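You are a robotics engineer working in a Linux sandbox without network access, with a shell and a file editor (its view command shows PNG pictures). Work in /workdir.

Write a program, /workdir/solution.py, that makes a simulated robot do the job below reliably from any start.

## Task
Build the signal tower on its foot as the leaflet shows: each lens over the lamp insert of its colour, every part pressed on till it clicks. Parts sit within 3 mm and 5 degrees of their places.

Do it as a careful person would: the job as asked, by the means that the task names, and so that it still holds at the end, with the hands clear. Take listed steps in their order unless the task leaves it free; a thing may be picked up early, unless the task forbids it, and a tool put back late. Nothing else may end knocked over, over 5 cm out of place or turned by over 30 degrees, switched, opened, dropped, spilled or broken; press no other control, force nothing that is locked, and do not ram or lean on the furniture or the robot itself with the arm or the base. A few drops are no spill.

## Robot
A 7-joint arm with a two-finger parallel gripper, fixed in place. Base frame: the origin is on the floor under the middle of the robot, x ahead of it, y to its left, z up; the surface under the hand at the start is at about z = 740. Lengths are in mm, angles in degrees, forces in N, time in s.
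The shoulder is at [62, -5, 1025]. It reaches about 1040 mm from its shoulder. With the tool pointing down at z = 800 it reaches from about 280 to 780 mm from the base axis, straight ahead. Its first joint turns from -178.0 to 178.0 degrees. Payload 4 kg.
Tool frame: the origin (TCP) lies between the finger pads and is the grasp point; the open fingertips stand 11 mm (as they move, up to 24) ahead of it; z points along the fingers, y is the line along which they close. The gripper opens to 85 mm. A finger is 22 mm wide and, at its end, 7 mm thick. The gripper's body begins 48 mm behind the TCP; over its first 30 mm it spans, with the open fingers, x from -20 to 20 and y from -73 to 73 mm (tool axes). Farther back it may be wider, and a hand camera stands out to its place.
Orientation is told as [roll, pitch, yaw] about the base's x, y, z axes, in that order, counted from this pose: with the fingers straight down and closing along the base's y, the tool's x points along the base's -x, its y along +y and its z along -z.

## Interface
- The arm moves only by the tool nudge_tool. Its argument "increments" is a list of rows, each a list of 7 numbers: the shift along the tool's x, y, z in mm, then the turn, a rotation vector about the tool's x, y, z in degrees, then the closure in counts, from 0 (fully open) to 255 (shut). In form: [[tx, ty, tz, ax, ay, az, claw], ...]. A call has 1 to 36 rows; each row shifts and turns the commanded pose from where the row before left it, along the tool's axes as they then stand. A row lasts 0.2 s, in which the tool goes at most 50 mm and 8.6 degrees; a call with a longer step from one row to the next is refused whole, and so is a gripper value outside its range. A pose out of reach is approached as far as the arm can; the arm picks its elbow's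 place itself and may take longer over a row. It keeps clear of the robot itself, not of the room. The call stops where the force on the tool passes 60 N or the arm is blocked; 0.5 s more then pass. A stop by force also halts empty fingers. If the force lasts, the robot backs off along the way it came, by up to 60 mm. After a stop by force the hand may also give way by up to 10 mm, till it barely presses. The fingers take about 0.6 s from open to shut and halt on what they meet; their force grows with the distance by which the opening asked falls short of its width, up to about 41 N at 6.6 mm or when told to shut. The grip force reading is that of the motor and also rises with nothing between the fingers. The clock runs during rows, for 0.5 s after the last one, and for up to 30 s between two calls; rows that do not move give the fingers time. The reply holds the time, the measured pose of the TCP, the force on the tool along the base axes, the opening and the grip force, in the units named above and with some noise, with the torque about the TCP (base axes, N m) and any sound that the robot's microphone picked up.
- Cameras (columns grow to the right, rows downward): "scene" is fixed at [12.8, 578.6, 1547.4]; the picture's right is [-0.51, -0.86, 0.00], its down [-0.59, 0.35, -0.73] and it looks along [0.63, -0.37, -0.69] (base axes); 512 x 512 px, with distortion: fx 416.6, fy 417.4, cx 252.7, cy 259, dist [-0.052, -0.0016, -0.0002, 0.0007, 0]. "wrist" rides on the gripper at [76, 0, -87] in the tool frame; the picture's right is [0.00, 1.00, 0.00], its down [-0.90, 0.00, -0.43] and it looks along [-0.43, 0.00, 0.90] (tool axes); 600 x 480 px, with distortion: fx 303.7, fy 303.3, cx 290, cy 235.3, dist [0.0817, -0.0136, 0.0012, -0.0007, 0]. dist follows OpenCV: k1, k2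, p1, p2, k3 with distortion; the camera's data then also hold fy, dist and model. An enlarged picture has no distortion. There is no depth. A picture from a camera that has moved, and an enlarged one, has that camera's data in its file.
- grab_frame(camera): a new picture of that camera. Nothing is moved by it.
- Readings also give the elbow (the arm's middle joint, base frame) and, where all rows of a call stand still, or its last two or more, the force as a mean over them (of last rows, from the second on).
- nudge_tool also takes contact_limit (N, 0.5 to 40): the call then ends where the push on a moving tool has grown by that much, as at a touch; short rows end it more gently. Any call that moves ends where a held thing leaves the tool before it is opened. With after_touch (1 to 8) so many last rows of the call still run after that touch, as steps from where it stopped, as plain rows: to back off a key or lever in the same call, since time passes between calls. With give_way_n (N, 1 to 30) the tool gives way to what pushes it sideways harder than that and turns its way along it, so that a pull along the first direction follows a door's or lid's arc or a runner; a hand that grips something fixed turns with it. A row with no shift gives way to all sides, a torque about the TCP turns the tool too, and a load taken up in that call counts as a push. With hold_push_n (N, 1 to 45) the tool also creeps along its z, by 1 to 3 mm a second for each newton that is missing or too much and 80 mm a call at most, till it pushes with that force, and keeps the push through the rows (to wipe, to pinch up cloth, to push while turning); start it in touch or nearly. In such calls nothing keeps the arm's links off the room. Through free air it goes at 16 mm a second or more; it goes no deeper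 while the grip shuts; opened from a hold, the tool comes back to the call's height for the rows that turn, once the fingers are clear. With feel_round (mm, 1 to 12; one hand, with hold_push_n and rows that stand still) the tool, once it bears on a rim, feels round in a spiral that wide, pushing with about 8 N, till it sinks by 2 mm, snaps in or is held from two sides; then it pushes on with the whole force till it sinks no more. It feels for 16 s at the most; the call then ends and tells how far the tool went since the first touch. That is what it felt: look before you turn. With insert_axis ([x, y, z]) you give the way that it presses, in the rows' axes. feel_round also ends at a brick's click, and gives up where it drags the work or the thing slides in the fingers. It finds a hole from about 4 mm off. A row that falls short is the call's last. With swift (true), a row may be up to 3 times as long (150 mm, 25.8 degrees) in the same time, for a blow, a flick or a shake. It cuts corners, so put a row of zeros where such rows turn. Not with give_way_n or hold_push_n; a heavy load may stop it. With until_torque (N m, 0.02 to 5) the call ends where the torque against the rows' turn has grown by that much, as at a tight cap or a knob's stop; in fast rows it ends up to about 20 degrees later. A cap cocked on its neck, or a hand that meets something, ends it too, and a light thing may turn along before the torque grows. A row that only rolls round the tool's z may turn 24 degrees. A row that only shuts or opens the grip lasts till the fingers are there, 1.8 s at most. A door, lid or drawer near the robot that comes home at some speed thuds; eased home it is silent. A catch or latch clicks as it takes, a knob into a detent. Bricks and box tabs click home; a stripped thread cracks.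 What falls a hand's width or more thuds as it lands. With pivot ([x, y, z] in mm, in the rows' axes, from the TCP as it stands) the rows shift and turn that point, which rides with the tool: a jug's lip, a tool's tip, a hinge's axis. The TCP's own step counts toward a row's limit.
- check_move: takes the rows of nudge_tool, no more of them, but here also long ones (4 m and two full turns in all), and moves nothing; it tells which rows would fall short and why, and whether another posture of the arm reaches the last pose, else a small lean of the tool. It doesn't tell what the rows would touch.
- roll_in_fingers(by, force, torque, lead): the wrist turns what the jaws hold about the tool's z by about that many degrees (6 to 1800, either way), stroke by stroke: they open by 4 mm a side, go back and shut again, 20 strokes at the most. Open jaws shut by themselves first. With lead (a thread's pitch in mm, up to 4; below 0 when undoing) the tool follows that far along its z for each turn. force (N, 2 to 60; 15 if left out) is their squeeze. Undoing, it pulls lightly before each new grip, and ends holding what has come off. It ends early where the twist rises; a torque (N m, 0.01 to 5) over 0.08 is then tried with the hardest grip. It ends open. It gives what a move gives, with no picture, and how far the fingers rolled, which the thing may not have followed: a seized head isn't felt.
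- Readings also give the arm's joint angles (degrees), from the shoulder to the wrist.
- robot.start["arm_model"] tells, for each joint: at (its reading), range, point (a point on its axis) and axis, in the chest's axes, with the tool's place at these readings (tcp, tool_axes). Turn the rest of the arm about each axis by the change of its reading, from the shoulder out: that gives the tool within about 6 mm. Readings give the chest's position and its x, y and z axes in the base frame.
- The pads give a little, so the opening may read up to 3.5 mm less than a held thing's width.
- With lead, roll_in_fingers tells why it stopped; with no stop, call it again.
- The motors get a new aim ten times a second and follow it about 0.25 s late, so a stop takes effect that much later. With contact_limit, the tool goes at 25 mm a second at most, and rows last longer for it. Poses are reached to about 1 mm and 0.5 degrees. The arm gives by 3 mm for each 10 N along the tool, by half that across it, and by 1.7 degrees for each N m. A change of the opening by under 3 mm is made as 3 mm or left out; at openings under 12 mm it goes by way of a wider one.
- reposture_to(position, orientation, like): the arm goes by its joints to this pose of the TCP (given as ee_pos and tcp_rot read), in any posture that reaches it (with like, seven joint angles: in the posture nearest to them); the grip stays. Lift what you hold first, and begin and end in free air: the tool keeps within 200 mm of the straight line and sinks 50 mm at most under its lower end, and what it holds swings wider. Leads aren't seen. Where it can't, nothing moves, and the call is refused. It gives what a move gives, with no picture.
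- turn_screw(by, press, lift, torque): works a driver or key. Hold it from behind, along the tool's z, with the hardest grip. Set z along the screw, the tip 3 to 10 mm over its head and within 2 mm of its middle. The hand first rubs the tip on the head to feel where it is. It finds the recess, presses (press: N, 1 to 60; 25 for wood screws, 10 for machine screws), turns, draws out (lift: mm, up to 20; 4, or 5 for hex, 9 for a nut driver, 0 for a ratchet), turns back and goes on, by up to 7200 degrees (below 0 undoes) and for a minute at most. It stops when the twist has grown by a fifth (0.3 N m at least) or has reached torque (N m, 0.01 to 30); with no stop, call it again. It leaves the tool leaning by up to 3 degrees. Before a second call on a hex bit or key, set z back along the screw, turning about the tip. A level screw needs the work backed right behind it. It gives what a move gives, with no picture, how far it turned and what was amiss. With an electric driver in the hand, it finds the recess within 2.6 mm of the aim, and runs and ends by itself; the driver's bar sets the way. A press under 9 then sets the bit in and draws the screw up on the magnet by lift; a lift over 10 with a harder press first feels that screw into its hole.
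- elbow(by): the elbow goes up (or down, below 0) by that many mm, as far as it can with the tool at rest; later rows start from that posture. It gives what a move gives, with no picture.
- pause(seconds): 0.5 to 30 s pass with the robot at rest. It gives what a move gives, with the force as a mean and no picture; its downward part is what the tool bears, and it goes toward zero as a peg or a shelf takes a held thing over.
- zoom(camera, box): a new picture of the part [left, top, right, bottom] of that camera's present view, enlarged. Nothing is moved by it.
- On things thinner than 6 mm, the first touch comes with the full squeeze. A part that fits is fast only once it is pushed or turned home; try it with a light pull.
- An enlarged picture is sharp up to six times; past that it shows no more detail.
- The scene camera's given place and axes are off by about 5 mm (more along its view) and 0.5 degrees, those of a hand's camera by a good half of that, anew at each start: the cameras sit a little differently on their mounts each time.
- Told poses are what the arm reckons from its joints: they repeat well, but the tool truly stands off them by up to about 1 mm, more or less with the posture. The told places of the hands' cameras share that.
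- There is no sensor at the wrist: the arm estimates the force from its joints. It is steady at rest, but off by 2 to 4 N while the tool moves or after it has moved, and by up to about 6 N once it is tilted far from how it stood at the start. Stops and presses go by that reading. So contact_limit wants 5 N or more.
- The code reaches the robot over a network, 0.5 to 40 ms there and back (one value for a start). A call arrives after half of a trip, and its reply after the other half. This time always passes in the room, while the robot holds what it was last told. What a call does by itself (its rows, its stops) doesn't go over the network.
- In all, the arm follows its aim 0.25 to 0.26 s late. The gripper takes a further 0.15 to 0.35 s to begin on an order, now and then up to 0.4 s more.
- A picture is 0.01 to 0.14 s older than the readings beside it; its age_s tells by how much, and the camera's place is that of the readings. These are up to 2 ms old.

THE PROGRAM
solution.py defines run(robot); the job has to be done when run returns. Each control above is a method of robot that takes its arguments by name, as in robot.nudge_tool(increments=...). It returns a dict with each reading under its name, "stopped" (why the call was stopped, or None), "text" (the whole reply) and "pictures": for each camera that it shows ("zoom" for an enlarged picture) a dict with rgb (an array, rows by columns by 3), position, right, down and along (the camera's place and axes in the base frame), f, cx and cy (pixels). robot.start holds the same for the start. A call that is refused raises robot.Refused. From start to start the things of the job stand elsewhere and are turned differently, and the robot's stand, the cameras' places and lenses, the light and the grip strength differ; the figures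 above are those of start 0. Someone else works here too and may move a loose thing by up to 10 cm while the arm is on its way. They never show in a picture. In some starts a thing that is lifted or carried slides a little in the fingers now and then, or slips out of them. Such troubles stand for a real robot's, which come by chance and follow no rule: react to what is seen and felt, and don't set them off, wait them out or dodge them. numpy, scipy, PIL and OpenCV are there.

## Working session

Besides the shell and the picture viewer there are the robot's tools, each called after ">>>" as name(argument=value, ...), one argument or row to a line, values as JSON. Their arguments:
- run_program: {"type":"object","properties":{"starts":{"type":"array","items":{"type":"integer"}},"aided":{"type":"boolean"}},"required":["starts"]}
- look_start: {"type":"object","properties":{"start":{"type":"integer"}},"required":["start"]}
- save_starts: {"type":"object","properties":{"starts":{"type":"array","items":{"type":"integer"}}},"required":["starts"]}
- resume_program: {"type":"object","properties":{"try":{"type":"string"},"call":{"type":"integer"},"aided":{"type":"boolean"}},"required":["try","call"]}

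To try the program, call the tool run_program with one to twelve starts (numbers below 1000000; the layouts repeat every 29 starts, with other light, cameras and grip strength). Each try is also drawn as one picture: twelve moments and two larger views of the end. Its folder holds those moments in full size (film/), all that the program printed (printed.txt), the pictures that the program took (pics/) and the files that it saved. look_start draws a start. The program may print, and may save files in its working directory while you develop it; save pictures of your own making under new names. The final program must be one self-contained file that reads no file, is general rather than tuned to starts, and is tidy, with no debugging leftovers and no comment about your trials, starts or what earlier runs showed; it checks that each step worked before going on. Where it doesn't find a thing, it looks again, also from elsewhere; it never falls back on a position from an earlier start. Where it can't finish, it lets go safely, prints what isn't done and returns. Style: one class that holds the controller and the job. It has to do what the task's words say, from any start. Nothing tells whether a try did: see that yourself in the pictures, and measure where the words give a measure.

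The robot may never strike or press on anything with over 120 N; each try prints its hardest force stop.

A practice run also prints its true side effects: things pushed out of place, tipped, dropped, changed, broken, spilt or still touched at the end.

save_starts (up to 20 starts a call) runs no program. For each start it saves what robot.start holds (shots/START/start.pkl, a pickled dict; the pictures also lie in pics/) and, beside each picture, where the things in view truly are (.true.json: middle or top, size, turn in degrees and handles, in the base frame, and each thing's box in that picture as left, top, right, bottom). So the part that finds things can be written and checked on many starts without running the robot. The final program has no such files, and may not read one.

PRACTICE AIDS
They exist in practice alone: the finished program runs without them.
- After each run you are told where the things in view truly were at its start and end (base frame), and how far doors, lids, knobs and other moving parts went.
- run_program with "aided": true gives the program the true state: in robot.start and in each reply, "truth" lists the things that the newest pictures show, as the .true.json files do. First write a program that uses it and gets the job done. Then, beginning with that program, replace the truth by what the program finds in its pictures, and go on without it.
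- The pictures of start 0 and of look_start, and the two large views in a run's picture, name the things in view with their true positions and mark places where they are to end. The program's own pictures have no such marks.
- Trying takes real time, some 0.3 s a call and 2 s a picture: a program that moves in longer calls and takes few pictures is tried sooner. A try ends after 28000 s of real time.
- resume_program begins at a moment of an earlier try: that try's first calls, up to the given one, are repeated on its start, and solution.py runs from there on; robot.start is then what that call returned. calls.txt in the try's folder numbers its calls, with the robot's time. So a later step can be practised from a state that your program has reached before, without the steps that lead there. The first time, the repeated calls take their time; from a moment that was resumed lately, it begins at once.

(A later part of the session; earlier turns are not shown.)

View /workdir/tmp/m1.png

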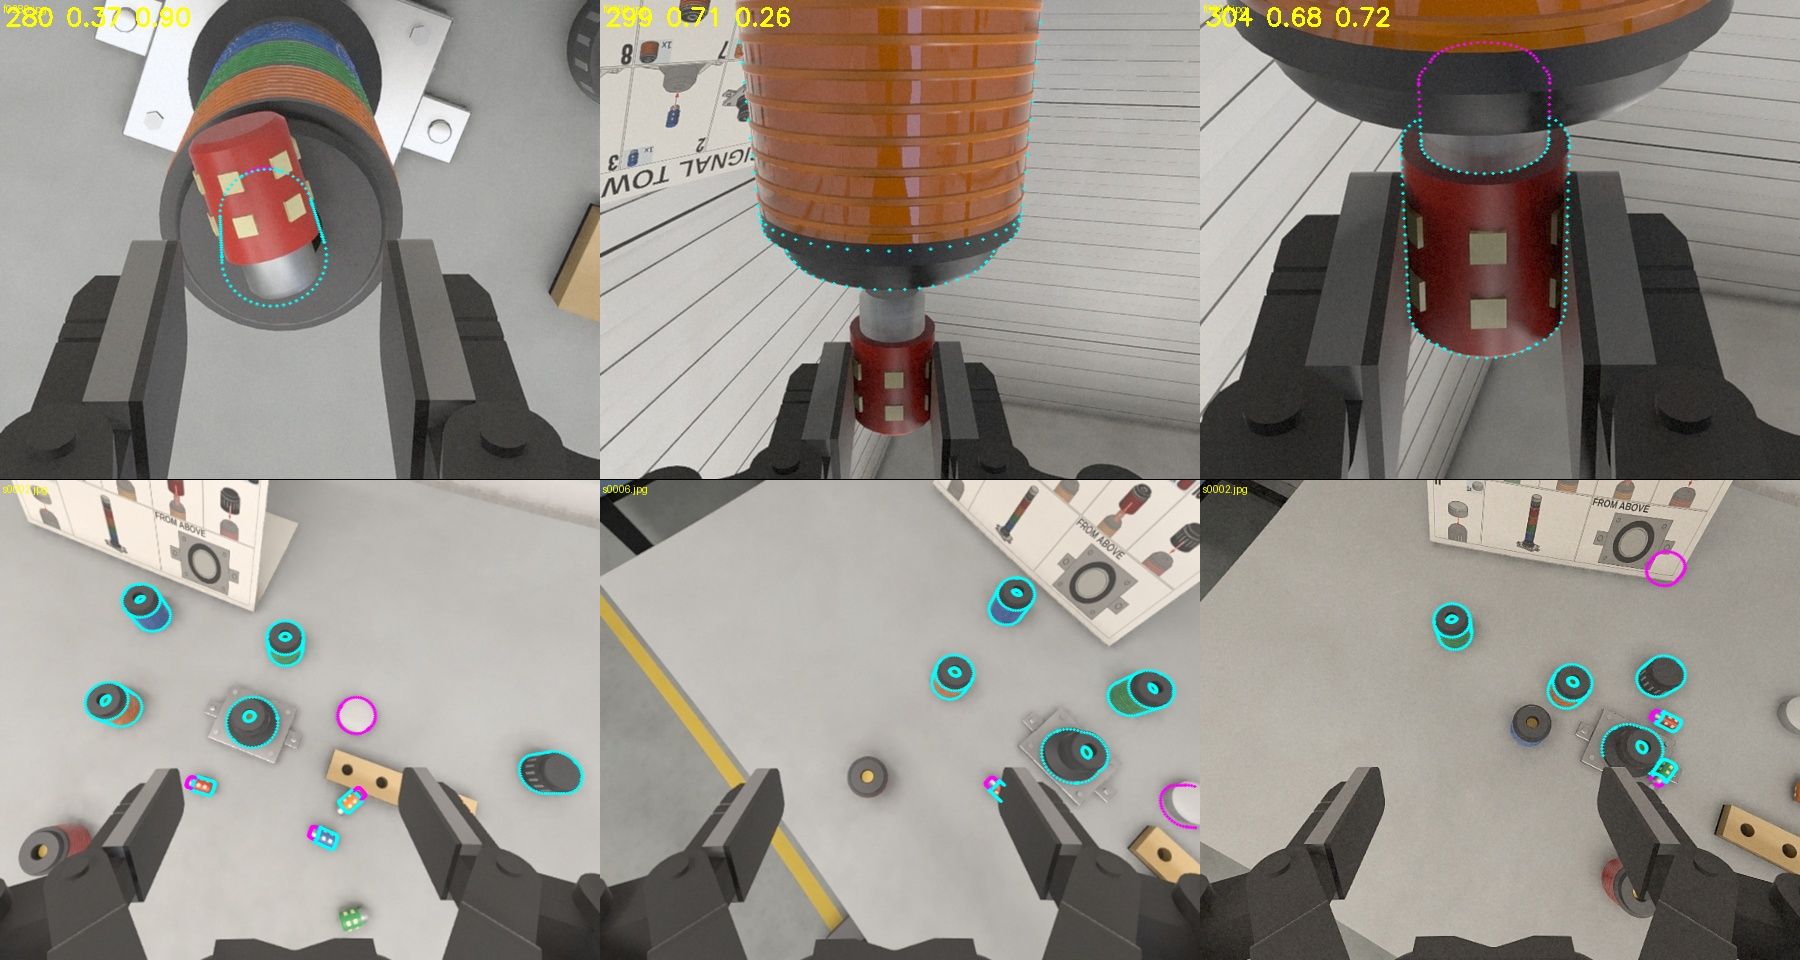

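```bash
cd /workdir && ls && wc -l main.py dev.py hook.py && sed -n 1,420p main.py
```

```text
base.py
dev.py
hook.py
k0.py
kin.py
main.py
mk.sh
mont.py
off1.py
ortho.py
pics
replay.py
runs
shots
solution.py
start0
summ.sh
t1.py
tmp
 1271 main.py
   21 dev.py
   96 hook.py
 1388 total
"""Builds the signal tower on its foot, in the order of the leaflet.

Every part is a solid of revolution, so its pose is a base point and an axis.
Poses come from fitting a part's outline to the edges in the wrist camera's
pictures: on the table, in the fingers and on the tower alike. A part is picked
with a grip that also allows setting it on upright, is set on without force,
and is then pressed home with the fingertips. Lengths are in mm.
"""
from functools import lru_cache
from itertools import product
from types import SimpleNamespace as Record

import cv2
import numpy as np
from scipy.ndimage import map_coordinates, maximum_filter
from scipy.spatial.transform import Rotation

# ---------------------------------------------------------------- the parts
ORDER = [(colour, kind) for colour in ("blue", "green", "orange", "red")
         for kind in ("insert", "lens")] + [("black", "buzzer"), ("grey", "cap")]

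# Materials. The coloured ones are also the channels of a view, followed by brightness.
MATERIALS = ["blue", "green", "orange", "red", "brass", "black", "grey", "nothing"]
BRASS, BLACK, GREY, NOTHING = range(4, 8)
HUES = [(-137, 35), (126, 35), (20, 11), (3, 11), (37, 9)]  # middle and half width, degrees

# Outlines as (height, radius, material up to the next point); "own" is the part's colour.
SOCKET = [(-7, 27, "black"), (-7, 22.5, "black"), (-1.5, 22.5, "black"), (0, 21.4, "black"),
          (0, 8.7, "black"), (-9.5, 7.6, "brass"), (-9.5, 0, None)]
OUTLINES = {
    "insert": [(0, 0, "grey"), (0, 6.2, "grey"), (1.8, 7.5, "grey"), (9.9, 7.5, "own"),
               (9.9, 9.9, "own"), (33.6, 9.9, "own"), (35, 8.6, "own"), (35, 0, None)],
    "lens": [(0, 0, "own"), (0, 27.4, "own"), (39.9, 27.4, "black")]
            + [(s + 50, r, m) for s, r, m in SOCKET],
    "buzzer": [(0, 0, "own"), (0, 27, "own"), (30, 27, "own"), (30, 22.5, "own"),
               (35.5, 22.5, "own"), (37, 21.4, "own"), (37, 0, None)],
    "cap": [(0, 0, "own"), (0, 27, "own"), (14, 27, "own"), (17.5, 17, "own"), (19, 0, None)],
    "foot": [(8, 38, "black"), (16, 38, "black"), (28, 27, "black")]
            + [(s + 53, r, m) for s, r, m in SOCKET],
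}
# sink: how deep it enters the part below. band: the heights where the pads may hold it.
# bare: what must stay free of the fingers at its lower end. thumb: opening to press it with.
KINDS = {
    "insert": Record(height=35, radius=10, middle=22.5, sink=10, band=(11, 34), bare=12.5, thumb=0),
    "lens": Record(height=50, radius=27, middle=25, sink=7, band=(3, 42), bare=5, thumb=24),
    "buzzer": Record(height=37, radius=27, middle=17, sink=7, band=(3, 29), bare=4, thumb=0),
    "cap": Record(height=19, radius=27, middle=8, sink=7, band=(1, 14), bare=2.5, thumb=0),
    "foot": Record(height=53, radius=38, middle=25),
}
PLATE = np.array([55., 45., 8.])  # half length, half width and height of the foot's plate
HOLDER_HEIGHT = 16
LEAFLET = Record(width=420, height=270, lean=np.radians(23))
PRESS_FORCES = (27, 27, 30, 30, 33, 33, 36, 36)  # N, try by try

# ---------------------------------------------------------------- the robot
UP = np.array([0., 0., 1.])
TOOL_DOWN = np.diag([-1., 1., -1.])
FLANGE = np.diag([-1., -1., 1.])
UPPER_ARM, FOREARM, HAND = 420.8, 314.4, 309.5
JOINT_AXES = np.array([[0, 0, 1], [0, 1, 0], [0, 0, -1], [0, 1, 0], [0, 0, -1], [0, 1, 0], [0, 0, -1.]])
JOINT_OFFSETS = (0, -11.8, 0, 13, 0, 0, 0)  # along each joint's axis
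JOINT_LIMITS = np.array([170, 120, 170, 141, 170, 113, 170.])
JOINT_GIVE = np.array([1.06, 1.11, .71, .51, .15, .38, 0]) * 1e-6  # rad per N mm
TOOL_GIVE = .28  # mm per N
OPEN = 85.


def unit(v):
    v = np.asarray(v, float)
    return v / np.linalg.norm(v, axis=-1, keepdims=True)


def turn(axis, degrees):
    return Rotation.from_rotvec(np.multiply.outer(np.radians(degrees), axis)).as_matrix()


def heading(degrees):
    return np.array([np.cos(np.radians(degrees)), np.sin(np.radians(degrees)), 0.])


def azimuth(v):
    return np.degrees(np.arctan2(v[1], v[0]))


def square_to(axis):
    """Two unit vectors square to an axis; the first is level."""
    first = unit(np.cross(UP, axis)) if abs(axis[2]) < .99 else unit(np.cross([0, 1., 0], axis))
    return first, np.cross(axis, first)


def rolls(axis, local_axis):
    """The tool's rotations, in steps of 15 degrees, that lay one of its directions along an axis."""
    world, local = (np.column_stack([*square_to(a), a]) for a in (axis, local_axis))
    return turn(axis, np.arange(0, 360, 15)) @ world @ local.T


def angle_between(a, b):
    return np.degrees(np.arccos(np.clip(a @ b, -1, 1)))


def swing(a, b):
    """The shortest rotation that takes direction a to direction b."""
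    normal = np.cross(a, b)
    if np.linalg.norm(normal) < 1e-6:
        return np.eye(3) if a @ b > 0 else turn(square_to(a)[0], 180)
    return turn(unit(normal), np.degrees(np.arctan2(np.linalg.norm(normal), a @ b)))


def tool_frame(tilt, towards):
    """The tool leaning from straight down towards an azimuth, with the camera on that side."""
    return turn(UP, towards + 180) @ turn([0, 1., 0], tilt) @ TOOL_DOWN


def segments_of(colour, kind, lift=0.):
    """An outline as rows of (height, radius, next height, next radius, material)."""
    points = OUTLINES[kind]
    return np.array([[s + lift, r, s2 + lift + 1e-3, r2, MATERIALS.index(colour if m == "own" else m)]
                     for (s, r, m), (s2, r2, _) in zip(points, points[1:])])


def cast_solid(eye, rays, segments, base, axis):
    """The distance and material at which each ray meets a solid of revolution."""
    offset = eye - base
    s0, ds = offset @ axis, (rays @ axis)[:, None]
    s1, r1, s2, r2, material = segments.T
    slope = (r2 - r1) / (s2 - s1)
    reach = r1 + slope * (s0 - s1)
    a = 1 - ds ** 2 - (slope * ds) ** 2
    b = (rays @ offset)[:, None] - s0 * ds - reach * slope * ds
    c = offset @ offset - s0 ** 2 - reach ** 2
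    with np.errstate(all="ignore"):
        root = np.sqrt(b * b - a * c)
        t = np.stack([(-b - root) / a, (-b + root) / a])
        share = (s0 + t * ds - s1) / (s2 - s1)
        t = np.where((share >= 0) & (share <= 1) & (t > 0), t, np.inf).min(0)
    depth = t.min(1)
    return depth, np.where(np.isfinite(depth), material[t.argmin(1)], NOTHING).astype(int)


def cast_boxes(eye, rays, boxes):
    """The distance at which each ray meets the first of some axis-aligned boxes."""
    with np.errstate(all="ignore"):
        t = (boxes[None] - eye) / rays[:, None, None]
    enter, leave = t.min(2).max(2), t.max(2).min(2)
    return np.where((enter < leave) & (enter > 0), enter, np.inf).min(1)


def fingertip(opening):
    """How far the fingertips stand ahead of the TCP."""
    return np.sqrt(57.15 ** 2 - (opening / 2 - 6) ** 2) - 33


def hand_boxes(opening):
    """The fingers and their links as boxes in the tool frame: (lower corner, upper corner)."""
    half, tip = opening / 2, fingertip(opening)
    side = [[(-11, half, tip - 37.5), (11, half + 7, tip)],
            [(-11, half + 7, tip - 37.5), (11, half + 13, tip - 6)],
            [(-14, half, tip - 47), (14, half + 22, tip - 27)],
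            [(-19, min(half, 18), tip - 66), (19, min(half + 40, 73), tip - 44)]]
    other = [[(lo[0], -hi[1], lo[2]), (hi[0], -lo[1], hi[2])] for lo, hi in side]
    span = 63 + opening / 8.5
    return np.array(side + other + [[(-20, -span, -100), (20, span, min(tip - 62, -44))]])


@lru_cache(maxsize=None)
def hand_points(opening):
    """Points on the hand, its cameras and the wrist in the tool frame."""
    boxes = [(box, 8) for box in hand_boxes(opening)[[0, 1, 4, 5]]]
    boxes += [(box, 16) for box in hand_boxes(opening)[[2, 3, 6, 7, 8]]]
    boxes += [(box, 18) for box in np.array([[(-55, -20, -122), (-30, 20, -83)],
                                             [(35, -15, -120), (101, 15, -82)],
                                             [(35, -48, -170), (79, 48, -136)]])]
    points = []
    for (low, high), step in boxes:
        grid = np.array(list(product(*(np.linspace(a, b, int(np.ceil((b - a) / step)) + 1)
                                       for a, b in zip(low, high)))))
        points.append(grid[((grid == low) | (grid == high)).any(1)])
    ring = np.array([heading(a) for a in range(0, 360, 30)])
    points += [ring * (40 if z > -140 else 48) + UP * z for z in range(-80, -330, -22)]
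    return np.vstack(points)


def cone(base, axis, length, radius, top_radius=None):
    """A cylinder or cut cone, as the function that gives points' distances from it."""
    slope = 0 if top_radius is None else (top_radius - radius) / length

    def distance(points):
        offset = points - base
        s = offset @ axis
        rho = np.sqrt(np.maximum((offset ** 2).sum(-1) - s ** 2, 0))
        side = (rho - radius - slope * np.clip(s, 0, length)) / np.hypot(1, slope)
        end = np.maximum(-s, s - length)
        return np.hypot(np.maximum(side, 0), np.maximum(end, 0)) + np.minimum(np.maximum(side, end), 0)
    return distance


def block(middle, yaw, half_length, half_width, top):
    """A block that stands on the table, as the function that gives points' distances from it."""
    along, across = heading(yaw), heading(yaw + 90)

    def distance(points):
        offset = points - middle
        gaps = np.stack([np.abs(offset @ along) - half_length, np.abs(offset @ across) - half_width,
                         points[..., 2] - top])
        return np.linalg.norm(np.maximum(gaps, 0), axis=0) + np.minimum(gaps.max(0), 0)
    return distance


class TowerBuilder:
    """The controller of the arm and the job."""

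    def __init__(self, robot):
        self.robot = robot
        self.sounds = []
        self.claw = 0
        self.held = self.aim = None
        self.read(robot.start)
        self.shoulder = np.array(robot.start["chest position"]) + [60, 0, 0]
        picture = robot.start["pictures"]["wrist"]
        self.mount = self.camera_of(picture)
        self.mount.eye = self.rotation.T @ (self.mount.eye - self.position)
        self.mount.axes = self.rotation.T @ self.mount.axes
        self.mount_shift, self.mount_turn = np.zeros(3), np.zeros(3)
        self.table = 740.
        scene = self.camera_of(robot.start["pictures"]["scene"])
        self.middle = self.on_level(scene, scene.centre[None], self.table)[0]
        self.white = None
        self.parts = [self.new_part(colour, kind) for colour, kind in ORDER]
        self.foot = self.new_part("black", "foot")
        self.built = []
        self.plate_yaw = self.holder = self.leaflet = None
        self.paper = []
        self.area = None

    @staticmethod
    def new_part(colour, kind):
        return Record(name=f"{colour} {kind}", colour=MATERIALS.index(colour), kind=kind, base=None,
                      axis=None, segments=segments_of(colour, kind), **vars(KINDS[kind]))

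    # ------------------------------------------------------------ controller
    def read(self, reply):
        """Takes in the readings of a reply. True if the call ran to its end."""
        self.position = np.array(reply["ee_pos"], float)
        self.rotation = Rotation.from_euler("xyz", reply["tcp_rot"], degrees=True).as_matrix() @ TOOL_DOWN
        self.joints = np.array(reply["joint angles"], float)
        self.opening = round(np.clip(reply["grip_width"], 0, OPEN) * 2) / 2
        self.force = np.array(reply.get("mean force", reply["force"]), float)
        self.sounds.append(str(reply.get("heard", "")))
        stopped = reply["stopped"]
        if (stopped or not self.aim or np.linalg.norm(self.aim[0] - self.position) > 1.5
                or np.abs(self.aim[1] - self.rotation).max() > .02):
            self.aim = (self.position, self.rotation)
        if self.held and ("left the tool" in (stopped or "") or self.opening < self.held.width - 8):
            self.held.part.base = None
            self.held = None
        return not stopped

    def move(self, position, rotation=None, speed=150, rest=1, **options):
        """Moves the TCP along a straight line. True if nothing stopped it."""
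        start, frame = self.aim
        rotation = frame if rotation is None else rotation
        spin = Rotation.from_matrix(frame.T @ rotation).as_rotvec()
        count = int(np.ceil(max(np.linalg.norm(position - start) / (speed * .2),
                                np.degrees(np.linalg.norm(spin)) / 5, 1)))
        rows = []
        for _ in range(count):
            rows.append([*(frame.T @ (position - start) / count).tolist(),
                         *np.degrees(spin / count).tolist(), self.claw])
            frame = frame @ Rotation.from_rotvec(spin / count).as_matrix()
        rows += [[0] * 6 + [self.claw]] * rest
        self.aim = (position, rotation)
        return all(self.read(self.robot.nudge_tool(increments=rows[i:i + 36], **options))
                   for i in range(0, len(rows), 36))

    def rise(self, height, speed=100):
        """Goes straight up; a part that drops on the way doesn't end the move."""
        goal = self.aim[0] + UP * height
        return self.move(goal, speed=speed) or self.move(goal, speed=speed)

    def grip(self, opening):
        claw = int(np.clip(round((OPEN - opening) * 3), 0, 255))
        if claw != self.claw:
            self.claw = claw
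            self.read(self.robot.nudge_tool(increments=[[0] * 6 + [claw]]))

    def heard(self, sound, since):
        return any(sound in entry for entry in self.sounds[since:])

    # ------------------------------------------------------------ kinematics
    def chain(self, joints):
        """For rows of joint angles: every joint's place and axis, and the TCP's pose."""
        joints = np.atleast_2d(joints)
        frame, place = np.eye(3)[None], np.tile(self.shoulder, (len(joints), 1))
        places, axes = [], []
        for i, length in enumerate((0, 0, UPPER_ARM, 0, FOREARM, 0, HAND)):
            frame = frame @ turn(JOINT_AXES[i], joints[:, i])
            places.append(place)
            axes.append(frame @ JOINT_AXES[i])
            place = place + length * frame[:, :, 2] + JOINT_OFFSETS[i] * axes[-1]
        return Record(places=np.stack(places, 1), axes=np.stack(axes, 1), tcp=place, tool=frame @ FLANGE)

    def postures(self, position, rotation):
        """Joint angles that reach a pose, for several places of the elbow, and how awkward each is."""
        wrist = position - HAND * rotation[:, 2] - self.shoulder
        cosine = (wrist @ wrist - UPPER_ARM ** 2 - FOREARM ** 2) / (2 * UPPER_ARM * FOREARM)
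        if abs(cosine) > .985:
            return np.zeros((0, 7)), np.zeros(0)
        q3 = np.radians(np.arange(-60, 61, 15))
        q4 = np.full_like(q3, np.arccos(cosine))
        out, side = FOREARM * np.sin(q4) * np.cos(q3), -FOREARM * np.sin(q4) * np.sin(q3)
        level = np.sqrt(np.maximum(wrist[0] ** 2 + wrist[1] ** 2 - side ** 2, 0))
        q1 = np.arctan2(wrist[1], wrist[0]) - np.arctan2(side, level)
        q2 = np.arctan2(level, wrist[2]) - np.arctan2(out, UPPER_ARM + FOREARM * cosine)
        arm = Rotation.from_euler("ZYZ", np.c_[q1, q2, -q3]).as_matrix() @ turn(JOINT_AXES[3], np.degrees(q4))
        m = arm.transpose(0, 2, 1) @ rotation @ FLANGE
        q = np.degrees(np.c_[q1, q2, q3, q4, -np.arctan2(m[:, 1, 2], m[:, 0, 2]),
                             np.arccos(np.clip(m[:, 2, 2], -1, 1)), -np.arctan2(m[:, 2, 1], -m[:, 2, 0])])
        q = q[level > 100]
        q = (np.vstack([q, q * [1, 1, 1, 1, 1, -1, 1] + [0, 0, 0, 0, 180, 0, 180]]) + 180) % 360 - 180
        q = q[(np.abs(q) < JOINT_LIMITS).all(1) & (q[:, 1] > -5)]
        awkward = (np.abs(q) @ [0, 0, .4, 0, .12, 0, .08] + 2 * np.maximum(np.abs(q) - JOINT_LIMITS + 15, 0).sum(1)
                   + 2.5 * np.maximum(25 - np.abs(q[:, 5]), 0) + 1.5 * np.maximum(38 - q[:, 3], 0))
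        return q, awkward

    def posture(self, position, rotation, near, lift=0):
        """The best posture for a pose that can also be reached so much higher, and its cost."""
        q, cost = self.postures(position, rotation)
        if lift and len(q):
            raised, awkward = self.postures(position + UP * lift, rotation)
            if not len(raised):
                return None, np.inf
            apart = np.abs(q[:, None] - raised).max(2)
            cost = np.where(apart.min(1) < 25, np.maximum(cost, awkward[apart.argmin(1)]), np.inf)
        if not np.isfinite(cost).any():
            return None, np.inf
        cost = cost + .12 * np.abs(q - near).max(1)
        return q[cost.argmin()], cost.min()

    def give(self):
        """How far the arm gives, in mm per N, under a force from straight below."""
        chain = self.chain(self.joints)
        jacobian = np.cross(chain.axes[0], chain.tcp[0] - chain.places[0])
        return jacobian.T @ (JOINT_GIVE * jacobian[:, 2]) + TOOL_GIVE * UP

    # ------------------------------------------------------------ obstacles and travel
    def loose(self):
        """The parts that lie somewhere, known or not."""
        return [p for p in self.parts[len(self.built):] if not (self.held and p is self.held.part)]

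    def rim(self):
        """The middle of the face that takes the next part."""
        shells = [p for p in self.built if p.kind != "insert"]
        return self.foot.base + UP * (self.foot.height + sum(p.height - p.sink for p in shells))

    def summit(self):
        """The middle of the tower's highest face."""
        last = self.built[-1] if self.built else None
        return self.rim() + UP * (last.height - last.sink if last and last.kind == "insert" else 0)

    def obstacles(self, without=None):
        """Distance functions of all that stands on the table."""
        things = [cone(p.base, p.axis, p.height, p.radius) for p in self.loose()
                  if p.base is not None and p is not without]
        if self.foot.base is not None:
            base = self.foot.base
            things += [cone(base, UP, 16, 38), cone(base + UP * 16, UP, 12, 38, 27),
                       cone(base, UP, self.rim()[2] - base[2] - 7, 27),
                       cone(base, UP, self.rim()[2] - base[2], 27 if len(self.built) == len(ORDER) else 22.5),
                       cone(base, UP, self.summit()[2] - base[2], 10)]
        if self.plate_yaw is not None:
            things += [block(self.foot.base, self.plate_yaw, PLATE[0], PLATE[1], self.table + PLATE[2]),
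                       block(self.foot.base, self.plate_yaw, PLATE[0] + 23, 12, self.table + PLATE[2])]
        if self.holder:
            things.append(block(*self.holder, self.table + HOLDER_HEIGHT))
        if self.leaflet:
            things.append(self.leaflet_distance)
        return things

    def leaflet_distance(self, points):
        middle, yaw, half_width = self.leaflet
        offset = points - middle
        behind = offset @ heading(yaw)
        return np.max([offset[..., 2] * np.sin(LEAFLET.lean) - behind * np.cos(LEAFLET.lean),
                       np.abs(offset @ heading(yaw + 90)) - half_width,
                       offset[..., 2] - LEAFLET.height], axis=0) - 6

    @staticmethod
    def clearance(points, obstacles):
        return min((distance(points).min() for distance in obstacles), default=np.inf)

    @staticmethod
    def hull_points(part, base, axis):
        """Points on the cylinder round a part."""
        u, v = square_to(axis)
        ring = np.array([heading(a)[:2] for a in range(0, 360, 30)]) @ [u, v] * part.radius
        return np.vstack([base + axis * s + ring for s in np.linspace(0, part.height, 4)])

    def arm_clearance(self, joints, obstacles):
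        """The room that is left round the upper arm and the forearm."""
        places = self.chain(joints).places
        share = np.linspace(0, 1, 9)[:, None, None]
        points = np.concatenate([places[:, i] + share * (places[:, j] - places[:, i]) for i, j in ((0, 3), (3, 5))])
        return min(self.clearance(points, obstacles), points[..., 2].min() - self.table) - 55

    def hop_is_free(self, start, goal, points, obstacles, margin):
        """Whether the straight way in joint angles keeps clear, and near the straight line."""
        steps = int(np.abs(goal - start).max() / 2.5) + 3
        joints = np.linspace(start, goal, steps)
        chain = self.chain(joints)
        if chain.tcp[:, 2].min() < chain.tcp[[0, -1], 2].min() - 30:
            return False
        swept = chain.tcp[:, None] + points @ chain.tool.transpose(0, 2, 1)
        room = np.min([distance(swept).min(1) for distance in obstacles] + [swept[..., 2].min(1) - self.table], 0)
        away = np.minimum(*(np.linalg.norm(swept - swept[end], axis=2).max(1) + 5 * room[end] for end in (0, -1)))
        return (room > np.clip(away / 6, 0, margin)).all() and self.arm_clearance(joints, obstacles) > 0

    def ways_up(self, position, rotation, joints):
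        """Ways to get clear from a pose: straight up by some height, then back from the shoulder."""
        ways = []
        for height in (0, 40, 90, 150, 220, 300):
```

```bash
cd /workdir && sed -n 420,860p main.py
```

```text
        for height in (0, 40, 90, 150, 220, 300):
            if height:
                raised, _ = self.postures(position + UP * height, rotation)
                apart = np.abs(raised - joints).max(1)
                if not len(raised) or apart.min() > 35:
                    break
                joints = raised[apart.argmin()]
            ways += [Record(height=height, joints=joints, back=joints - lean * np.eye(7)[1], cost=height + 16 * lean)
                     for lean in (0, 7, 14, 24) if not lean or joints[1] - lean > -5]
        return ways

    def travel(self, position, rotation, joints, opening=None):
        """Goes to a pose in a given posture, as high as needed; an empty hand is set to an opening."""
        points = hand_points(self.opening)
        if self.held:
            points = np.vstack([points, self.hull_points(self.held.part, self.held.base, self.held.axis)])
        elif opening is not None:
            points = np.vstack([points, hand_points(opening)])[::2]
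        obstacles = self.obstacles()
        ends = [[way for way in self.ways_up(*end) if self.hop_is_free(way.joints, way.back, points, obstacles, 0)]
                for end in ((self.position, self.rotation, self.joints), (position, rotation, joints))]
        for up, down in sorted(product(*ends), key=lambda pair: pair[0].cost + pair[1].cost):
            if self.hop_is_free(up.back, down.back, points, obstacles, 22):
                break
        else:
            return False
        if up.height and not self.move(self.aim[0] + UP * up.height):
            return False
        if opening is not None:
            self.grip(opening)
        for way in (up, down):
            chain = self.chain(way.back)
            if way.cost > way.height and not self.hop(chain.tcp[0], chain.tool[0], way.back):
                return False
        return (self.hop(position + UP * down.height, rotation, down.joints)
                and (not down.height or self.move(position, rotation)))

    def hop(self, position, rotation, joints):
        """One move by the joints. A move that is refused is halved, and at last made in rows."""
        angles = Rotation.from_matrix(rotation @ TOOL_DOWN).as_euler("xyz", degrees=True)
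        if np.abs(joints - self.joints).max() < 12:
            return self.move(position, rotation)
        try:
            reply = self.robot.reposture_to(position=position.tolist(), orientation=angles.tolist(),
                                            like=joints.tolist())
        except self.robot.Refused:
            halfway = (self.joints + joints) / 2
            chain = self.chain(halfway)
            if not self.hop(chain.tcp[0], chain.tool[0], halfway):
                return False
            if np.abs(joints - self.joints).max() > 1.5 * np.abs(joints - halfway).max():
                return self.move(position, rotation)
            return self.hop(position, rotation, joints)
        self.aim = (position, rotation)
        return self.read(reply)

    def visit(self, position, rotation):
        """Travels with the hand open to a pose in free air, in the best posture."""
        joints, _ = self.posture(position, rotation, self.joints)
        points = position + hand_points(OPEN) @ rotation.T
        return (joints is not None and self.clearance(points, self.obstacles()) > 5
                and self.travel(position, rotation, joints, OPEN))

    # ------------------------------------------------------------ pictures
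    @staticmethod
    def camera_of(picture):
        return Record(eye=np.array(picture["position"], float),
                      axes=np.column_stack([picture["right"], picture["down"], picture["along"]]),
                      focal=np.array([picture["f"], picture.get("fy", picture["f"])]),
                      centre=np.array([picture["cx"], picture["cy"]]),
                      dist=np.array(picture.get("dist", np.zeros(5)), float),
                      size=np.array(picture["rgb"].shape[1::-1]))

    @staticmethod
    def project(camera, points):
        local = (points - camera.eye) @ camera.axes
        xy = local[..., :2] / np.maximum(local[..., 2:], 1)
        if camera.dist.any():
            k1, k2, p1, p2, _ = camera.dist
            r2 = np.minimum((xy ** 2).sum(-1, keepdims=True), 3)
            xy = xy * (1 + k1 * r2 + k2 * r2 ** 2 + 2 * (xy @ [p2, p1])[..., None]) + r2 * [p2, p1]
        return xy * camera.focal + camera.centre

    @staticmethod
    def rays(camera, pixels):
        xy = cv2.undistortPoints(((pixels - camera.centre) / camera.focal).reshape(-1, 1, 2),
                                 np.eye(3), camera.dist)[:, 0]
        return unit(np.c_[xy, np.ones(len(xy))]) @ camera.axes.T

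    def on_level(self, camera, pixels, height):
        """Where the rays through some pixels meet a level plane."""
        rays = self.rays(camera, pixels)
        return camera.eye + rays * ((height - camera.eye[2]) / np.minimum(rays[:, 2], -.05))[:, None]

    def look(self, at=None, radius=0):
        """A view of the wrist camera: the whole picture, or the ball round a place enlarged."""
        if at is None:
            return self.view_of(self.robot.grab_frame(camera="wrist")["pictures"]["wrist"])
        local = self.rotation.T @ (at - self.position)
        pixels = self.project(self.mount, local + radius * np.vstack([np.eye(3), -np.eye(3)]))
        half = max(np.ptp(pixels, axis=0).max() / 2, 40) * np.array([1.25, 1])
        half = half * min(1, (self.mount.size / 2 / half).min())
        middle = np.clip(pixels.mean(0), half, self.mount.size - half)
        box = np.r_[middle - half, middle + half].tolist()
        return self.view_of(self.robot.zoom(camera="wrist", box=box)["pictures"]["zoom"])

    def view_of(self, picture):
        """A picture's corrected camera, with a channel for each colour and one for brightness."""
        view = self.camera_of(picture)
        view.eye = view.eye + self.rotation @ self.mount_shift
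        view.axes = Rotation.from_rotvec(self.rotation @ self.mount_turn).as_matrix() @ view.axes
        view.position, view.rotation, view.boxes = self.position, self.rotation, hand_boxes(self.opening)
        view.boxes[0, 0, 1] += 1.5
        view.boxes[4, 1, 1] -= 1.5
        rgb = cv2.GaussianBlur(picture["rgb"].astype(np.float32), (0, 0), .7)
        if self.white is None:
            self.white = np.median(rgb[rgb.shape[0] // 4:rgb.shape[0] // 2].reshape(-1, 3), axis=0)
        red, green, blue = view.planes = np.ascontiguousarray((rgb / self.white).transpose(2, 0, 1), np.float32)
        view.value = np.maximum(np.maximum(red, green), blue)
        view.chroma = (red - (green + blue) / 2 + .866j * (green - blue)) / (view.value + .1)
        hue = np.angle(view.chroma, deg=True)
        strength = np.minimum(np.abs(view.chroma), .35)
        view.channels = np.stack([strength * np.maximum(1 - ((hue - middle) / width) ** 4, 0)
                                  for middle, width in HUES] + [np.log(view.value + .1)])
        return view

    @staticmethod
    def hand_depth(view, rays):
        return cast_boxes(view.rotation.T @ (view.eye - view.position), rays @ view.rotation, view.boxes)

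    # ------------------------------------------------------------ fitting outlines
    def edges(self, view, segments, base, axis, others):
        """The edges that a solid shows in a view, and the contrast to expect across each."""
        u, v = square_to(axis)
        offset = view.eye - base
        angles = np.linspace(0, 2 * np.pi, 48, endpoint=False)[:, None]
        points, tangents = [], []
        for s, r in np.unique(np.vstack([segments[:, :2], segments[:, 2:4]]).round(1), axis=0):
            if r > 0:
                points.append(base + s * axis + r * (np.cos(angles) * u + np.sin(angles) * v))
                tangents.append(np.cos(angles) * v - np.sin(angles) * u)
        for s1, r1, s2, r2, _ in segments[segments[:, 2] - segments[:, 0] > 3]:
            cosine = (r1 + (r2 - r1) / (s2 - s1) * (offset @ axis - s1)) / np.hypot(offset @ u, offset @ v)
            count = int((s2 - s1) / r1 * 8) + 1
            share = (np.arange(count)[:, None] + .5) / count
            for sign in (-1, 1) if abs(cosine) < 1 else ():
                angle = np.arctan2(offset @ v, offset @ u) + sign * np.arccos(cosine)
                out = np.cos(angle) * u + np.sin(angle) * v
                line = (s2 - s1) * axis + (r2 - r1) * out
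                points.append(base + s1 * axis + r1 * out + share * line)
                tangents.append(np.tile(unit(line), (count, 1)))
        points = np.vstack(points)
        distance = np.linalg.norm(points - view.eye, axis=1)
        normals = unit(np.cross(points - view.eye, np.vstack(tangents)))
        rays = unit(np.vstack([points - .12 * normals, points + .12 * normals]) - view.eye)
        depth, material = (x.reshape(2, -1) for x in cast_solid(view.eye, rays, segments, base, axis))
        real = (depth.max(0) > distance - 1.5) & (material[0] != material[1])
        points, normals, distance, depth, material = (points[real], normals[real], distance[real],
                                                      depth[:, real], material[:, real])
        rays = rays[np.tile(real, 2)]
        pixels = self.project(view, points)
        seen = ((pixels > 3) & (pixels < view.size - 4)).all(1)
        hits = [cast_solid(view.eye, rays, *other) for other in others]
        for other_depth, other_material in hits + [(self.hand_depth(view, rays), np.full(len(rays), BLACK))]:
            other_depth, other_material = other_depth.reshape(2, -1), other_material.reshape(2, -1)
            seen &= other_depth.min(0) > distance - 1.5
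            material = np.where(other_depth < depth, other_material, material)
            depth = np.minimum(depth, other_depth)
        keep = seen & (material[0] != material[1])
        first, side = material.min(0)[keep], np.where(material[0] < material[1], 1, -1)[keep]
        step = (self.project(view, points + normals) - pixels)[keep]
        return Record(points=points[keep], normals=normals[keep], pixels=pixels[keep], step=step,
                      scale=np.linalg.norm(step, axis=1), channel=np.minimum(first, BLACK), faint=first == GREY,
                      gain=side / np.select([first < BLACK, first == BLACK], [.22, -.3], .1),
                      seen=seen.mean() if len(seen) else 0)

    @staticmethod
    def across(image, edges, pixels, gap, *layer):
        """A picture's values a gap to either side of edges that lie at pixels (edge, trial, 2)."""
        half = (edges.step * np.maximum(gap, 1 / edges.scale)[:, None])[:, None]
        return [map_coordinates(image, [*layer, p[..., 1], p[..., 0]], order=1, mode="nearest")
                for p in (pixels - half, pixels + half)]

    def contrast(self, view, edges, pixels, gap):
        """The contrast between materials across edges, as a share of the expected one."""
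        layer = np.broadcast_to(edges.channel[:, None], pixels.shape[:2])
        a, b = self.across(view.channels, edges, pixels, np.maximum(gap, 1.4 / edges.scale), layer)
        contrast = (a - b) * edges.gain[:, None]
        return np.where(edges.faint[:, None], np.abs(contrast), contrast)

    def sharpness(self, view, edges, pixels, gap):
        """The step in colour across edges."""
        return np.linalg.norm([np.subtract(*self.across(plane, edges, pixels, gap)) for plane in view.planes], axis=0)

    def vote(self, view, segments, base, axis, shifts, others):
        """The best place for a solid on a grid of two deviations along the first two shifts."""
        edges = self.edges(view, segments, base, axis, others)
        if len(edges.points) < 12:
            return 0, base
        grid = np.array(list(product(np.linspace(-2, 2, 13), repeat=2)))
        motion = np.stack([self.project(view, edges.points + shift) - edges.pixels for shift in shifts[:2]], 1)
        contrast = self.contrast(view, edges, edges.pixels[:, None] + grid @ motion, np.linalg.norm(shifts[0]) / 3)
        score = np.clip(contrast, -.5, 1).mean(0) - .004 * (grid ** 2).sum(1)
        return score.max(), base + grid[score.argmax()] @ shifts[:2]

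    def refine(self, view, segments, guess, base, axis, shifts, turns, others, windows):
        """Moves a solid onto the edges within ever narrower windows, held back towards a guess."""
        count, total = len(shifts), len(shifts) + len(turns)
        state = np.r_[np.linalg.lstsq(shifts.T, base - guess, rcond=None)[0], np.zeros(len(turns))]
        trials, information = np.linspace(-1, 1, 17), np.eye(total)
        for window in windows:
            edges = self.edges(view, segments, base, axis, others)
            if len(edges.points) < 12:
                return Record(base=base, axis=axis, score=0, seen=0)
            reach = np.maximum(window, 2.2 / edges.scale)
            offsets = reach[:, None] * trials
            pixels = edges.pixels[:, None] + offsets[..., None] * edges.step[:, None]
            response = (self.sharpness(view, edges, pixels, reach / 8)
                        * np.clip(2 * self.contrast(view, edges, pixels, max(window / 3, .6)), 0, 1))
            strength = response.max(1)
            peak = np.maximum(response - .6 * strength[:, None], 0) ** 2 * (1.1 - trials ** 2)
            miss = (peak * offsets).sum(1) / (peak.sum(1) + 1e-12)
            pivot = edges.points.mean(0)
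            jacobian = np.c_[edges.normals @ shifts.T, np.cross(edges.points - pivot, edges.normals) @ turns.T]
            trust = np.minimum(strength / .08, 1) ** 2 * np.where(edges.faint | (edges.channel == BRASS), 1, 3) / reach ** 2
            change = np.zeros(total)
            for _ in range(4):
                weight = trust / (1 + ((miss - jacobian @ change) * 3 / reach) ** 2)
                information = jacobian.T @ (weight[:, None] * jacobian) + np.eye(total)
                change = np.linalg.solve(information, jacobian.T @ (weight * miss) - state)
            state = state + change
            rotation = Rotation.from_rotvec(change[count:] @ turns).as_matrix()
            base, axis = pivot + rotation @ (base - pivot) + change[:count] @ shifts, rotation @ axis
        edges = self.edges(view, segments, base, axis, others)
        support = np.clip(self.contrast(view, edges, edges.pixels[:, None], .5), 0, 1)
        sharp = np.minimum(self.sharpness(view, edges, edges.pixels[:, None], .15) / .1, support)
        return Record(base=base, axis=axis, score=(support + sharp).sum() / max(2 * len(support), 50),
                      seen=edges.seen, covariance=shifts.T @ np.linalg.inv(information)[:count, :count] @ shifts)

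    def fit(self, view, segments, guesses, shifts, turns=lambda axis: [], others=()):
        """The pose that suits a view best.

        guesses are (base, axis) pairs; shifts, and turns(axis) in degrees, are
        the ways in which the truth may differ from them, one deviation long.
        """
        shifts = np.array(shifts, float)
        wide = max(np.linalg.norm(shifts[0]) / 2, 2) * np.array([1, .7, .45])
        votes = sorted(((*self.vote(view, segments, base, axis, shifts, others), base, axis)
                        for base, axis in guesses), key=lambda vote: -vote[0])
        starts = [(guess, base, axis, wide) for score, base, guess, axis in votes[:4] if score >= votes[0][0] - .2]
        if len(guesses) <= 2:
            starts += [(guesses[0][0], *guesses[0], windows) for windows in (wide, [])]
        fits = [self.refine(view, segments, guess, base, axis, shifts, np.radians(turns(axis)).reshape(-1, 3),
                            others, [*windows, .7, .5, .35, .3]) for guess, base, axis, windows in starts]
        return max(fits, key=lambda fit: fit.score)

    # ------------------------------------------------------------ finding things
    def tower(self):
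        """The foot with what is built on it, as one solid."""
        segments, level = [self.foot.segments], self.foot.height
        for part in self.built:
            segments.append(part.segments + (level - part.sink) * np.array([1, 0, 1, 0, 0]))
            level += 0 if part.kind == "insert" else part.height - part.sink
        return np.vstack(segments), self.foot.base, UP

    def solids_near(self, place, without=None):
        """The solids that may hide what is at a place."""
        solids = [(p.segments, p.base, p.axis) for p in self.loose() if p.base is not None and p is not without
                  and np.linalg.norm(p.base - place) < 130]
        if self.foot.base is not None and without is not self.foot and np.linalg.norm(self.foot.base - place) < 300:
            solids.append(self.tower())
        return solids

    def floor_at(self, place):
        """The height of what a part would lie on below a place."""
        if self.plate_yaw is not None and cone(self.rim() - UP * 5, UP, 60, 27)(place) < 0:
            return self.rim()[2]
        if self.plate_yaw is not None and block(self.foot.base, self.plate_yaw, *PLATE[:2], np.inf)(place) < 2:
            return self.table + PLATE[2]
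        if self.holder and block(*self.holder, np.inf)(place) < -3:
            return self.table + HOLDER_HEIGHT
        return self.table

    def fit_resting(self, view, part, guesses, spread, height=0):
        """Fits a part that stands or lies, from guesses that are good to a spread in mm."""
        def turns(axis):
            return [] if abs(axis[2]) > .9 else [UP * 8, square_to(axis)[0] * 2 * height]
        return self.fit(view, part.segments, guesses, [[spread, 0, 0], [0, spread, 0], [0, 0, height + 1e-3]],
                        turns, self.solids_near(guesses[0][0], part))

    def rests(self, view, part, pixel, axes):
        """Poses with the given axes in which a part would rest with its middle at a pixel."""
        poses = []
        for axis in axes:
            above = (part.radius if abs(axis[2]) < .9 else part.middle if axis[2] > 0
                     else part.height - part.middle)
            floors = [self.table]
            if self.plate_yaw is not None:
                floors = {self.floor_at(self.on_level(view, pixel[None], level + above)[0])
                          for level in (self.table + PLATE[2], self.rim()[2])}
            poses += [(self.on_level(view, pixel[None], floor + above)[0] - axis * part.middle, axis)
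                      for floor in floors]
        return poses

    def seeds(self, view, mask, smallest, largest):
        """The middles of those blobs on the table whose half width lies in a range of mm."""
        depth = cv2.GaussianBlur(cv2.distanceTransform(mask.astype(np.uint8), cv2.DIST_L2, 5), (0, 0), 1)
        rows, columns = np.nonzero((depth == maximum_filter(depth, 7)) & (depth > 1.2))
        found = []
        for i in np.argsort(-depth[rows, columns])[:60]:
            pixel, radius = np.array([columns[i], rows[i]], float), depth[rows[i], columns[i]]
            place = self.on_level(view, pixel[None], self.table + 15)[0]
            width = radius * ((place - view.eye) @ view.axes[:, 2]) / view.focal[0]
            if (smallest < width < largest and np.linalg.norm(place[:2]) < 1050
                    and all(np.linalg.norm(pixel - other) > 1.5 * size for other, size in found)):
                found.append((pixel, radius))
        return [pixel for pixel, _ in found[:4]]

    def unexplained(self, view, wanted):
        """The pixels that show neither the hand, the leaflet nor a thing that is already placed."""
        mask = view.beyond_hand.copy()
        outlines = [view.paper] if view.paper is not None else []
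        for part in self.loose():
            if part.base is not None:
                outlines.append(self.project(view, self.hull_points(part, part.base, part.axis)))
        if self.foot.base is not None and wanted.colour == BLACK:
            shaft = Record(radius=27, height=self.rim()[2] - self.table)
            outlines += [self.project(view, self.hull_points(solid, self.foot.base, UP))
                         for solid in (shaft, Record(radius=38, height=16))]
        for outline in outlines:
            cv2.fillConvexPoly(mask, cv2.convexHull(np.clip(outline, -2000, 2000).round().astype(np.int32)), 0)
        return mask > 0

    def detect(self, view, part):
        """Looks for a part anywhere in a whole picture and notes its pose."""
        def closed(mask, size=5):
            return cv2.morphologyEx(mask.astype(np.uint8), cv2.MORPH_CLOSE, np.ones((size, size))) > 0

        brightness = view.value / view.level
        if part.kind == "cap":
            around = cv2.medianBlur(np.clip(brightness * 128, 0, 255).astype(np.uint8), 121) / 128
            mask, widths = (brightness > 1.06 * around) & (np.abs(view.chroma) < .06), (5, 34)
        elif part.colour == BLACK:
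            mask = (brightness < .6) & (np.abs(view.chroma) < .15)
            if part is self.foot:
                mask |= (view.channels[BRASS] > .2) & (brightness < 1.3)
            mask, widths = closed(mask, 3), (17, 50)
        else:
            mask, widths = closed(view.channels[part.colour] > .2), (4, 16 if part.kind == "insert" else 36)
        lying = [heading(a) for a in range(0, 360, 15)]
        families = [lying, [UP, -UP]] if part.kind == "insert" else [[UP]] if part is self.foot else [[UP], [-UP] + lying]
        seeds = self.seeds(view, mask & self.unexplained(view, part), *widths)
        for axes in families:
            fits = [self.fit_resting(view, part, self.rests(view, part, pixel, axes), part.radius / 2.2)
                    for pixel in seeds]
            fits = [fit for fit in fits if fit.score > .6 and fit.seen > .7]
            if fits:
                best = max(fits, key=lambda fit: fit.score)
                part.base, part.axis = best.base, best.axis
                if self.plate_yaw is not None and (part.kind == "insert" or best.axis[2] < .9):
                    self.inspect(part, lying + [UP, -UP])
                return

    def inspect(self, part, axes=None, spread=2.5):
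        """Measures a resting part in an enlarged picture; one that isn't there becomes unknown."""
        middle = part.base + part.axis * part.middle
        view = self.look(middle, np.hypot(part.radius, part.height / 2) + 4 * spread)
        if axes:
            guesses = self.rests(view, part, self.project(view, middle), axes)
        else:
            both_ways = part.kind == "insert" and abs(part.axis[2]) < .9
            guesses = [(middle - axis * part.middle, axis) for axis in (part.axis, -part.axis)[:1 + both_ways]]
        fit = self.fit_resting(view, part, guesses, spread, height=.7)
        part.base, part.axis = (fit.base, fit.axis) if fit.score > .55 and fit.seen > .45 else (None, None)
        return part.base is not None

    def scan(self):
        """Takes a whole picture and brings all that it shows up to date."""
        view = self.look()
        pixels = np.mgrid[2:view.size[1]:4, 2:view.size[0]:4][::-1].reshape(2, -1).T
        free = ~np.isfinite(self.hand_depth(view, self.rays(view, pixels))).reshape(view.size[::-1] // 4)
        view.beyond_hand = cv2.resize(cv2.erode(free.astype(np.uint8), np.ones((3, 3))), tuple(view.size))
        view.level = np.median(view.value[(view.beyond_hand > 0) & (np.abs(view.chroma) < .03) & (view.value > .6)])
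        self.find_paper(view)
        self.find_holder(view)
        for part in self.loose():
            if part.base is not None:
                fit = self.fit_resting(view, part, [(part.base, part.axis)], 3)
                if fit.seen > .75 and fit.score < .5:
                    part.base = None
                elif fit.seen > .75 and fit.score > .7 and abs(part.axis[2]) > .9:
                    part.base = fit.base
        rank = ["lens", "foot", "insert", "buzzer", "cap"]
        for part in sorted(self.loose() + [self.foot], key=lambda p: rank.index(p.kind)):
            if part.base is None:
                self.detect(view, part)

    def find_paper(self, view):
        """Notes the outline of the leaflet, which is brighter and warmer than the table."""
        warmth = cv2.GaussianBlur((view.chroma * np.exp(-.7j)).real, (0, 0), 2)
        mask = (view.value > 1.18 * view.level) & (warmth > .012) & (warmth < .15) & (view.beyond_hand > 0)
        mask = cv2.morphologyEx(mask.astype(np.uint8), cv2.MORPH_OPEN, np.ones((5, 5)))
        count, labels, stats, _ = cv2.connectedComponentsWithStats(cv2.dilate(mask, np.ones((9, 9))))
        view.paper = None
        if count > 1 and stats[1:, 4].max() > 1500:
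            view.paper = np.argwhere((labels == stats[1:, 4].argmax() + 1) & (mask > 0))[::3, ::-1].astype(float)
            self.paper.append(self.on_level(view, view.paper, self.table))

    def place_leaflet(self):
        """Takes the longest straight side of the paper that faces the robot as its ground edge."""
        points = np.vstack(self.paper or [np.zeros((0, 3))])
        points = points[np.linalg.norm(points - self.middle, axis=1) < 750]
        if len(points) < 100:
            return
        sides = []
        for yaw in azimuth(points.mean(0)) + np.arange(-50, 50.5, 1):
            behind = points @ heading(yaw)
            front = np.percentile(behind, .2)
            edge = points[behind < front + 12] @ heading(yaw + 90)
            sides.append((len(np.unique(edge // 15)), -np.ptp(behind), yaw, front, *np.percentile(edge, [1, 99])))
        _, _, yaw, front, low, high = max(sides)
        middle = heading(yaw) * front + heading(yaw + 90) * (low + high) / 2 + UP * self.table
        self.leaflet = (middle, yaw, max(LEAFLET.width - (high - low) / 2, LEAFLET.width / 2) + 10)

    def find_holder(self, view):
        """Notes the wooden insert holder, where it is seen whole."""
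        mask = (view.channels[BRASS] > .22) & (view.value > .95 * view.level)
        mask = cv2.morphologyEx(mask.astype(np.uint8), cv2.MORPH_OPEN, np.ones((3, 3)))
        for contour in cv2.findContours(mask, cv2.RETR_EXTERNAL, cv2.CHAIN_APPROX_NONE)[0]:
            points = self.on_level(view, contour[:, 0].astype(float), self.table + HOLDER_HEIGHT)
            (x, y), (length, width), yaw = cv2.minAreaRect(points[:, :2].astype(np.float32))
            if width > length:
                length, width, yaw = width, length, yaw + 90
            if 188 < length < 220 and 36 < width < 60:
                self.holder = (np.array([x, y, self.table]), yaw, length / 2 + 1, width / 2 + 1)

    def find_plate(self, views):
        """Finds how the foot's plate is turned, from the contrast along its sides."""
        share = np.linspace(-.95, .95, 40)[:, None]
        scores = {}
        for yaw, view in product(range(180), views):
```

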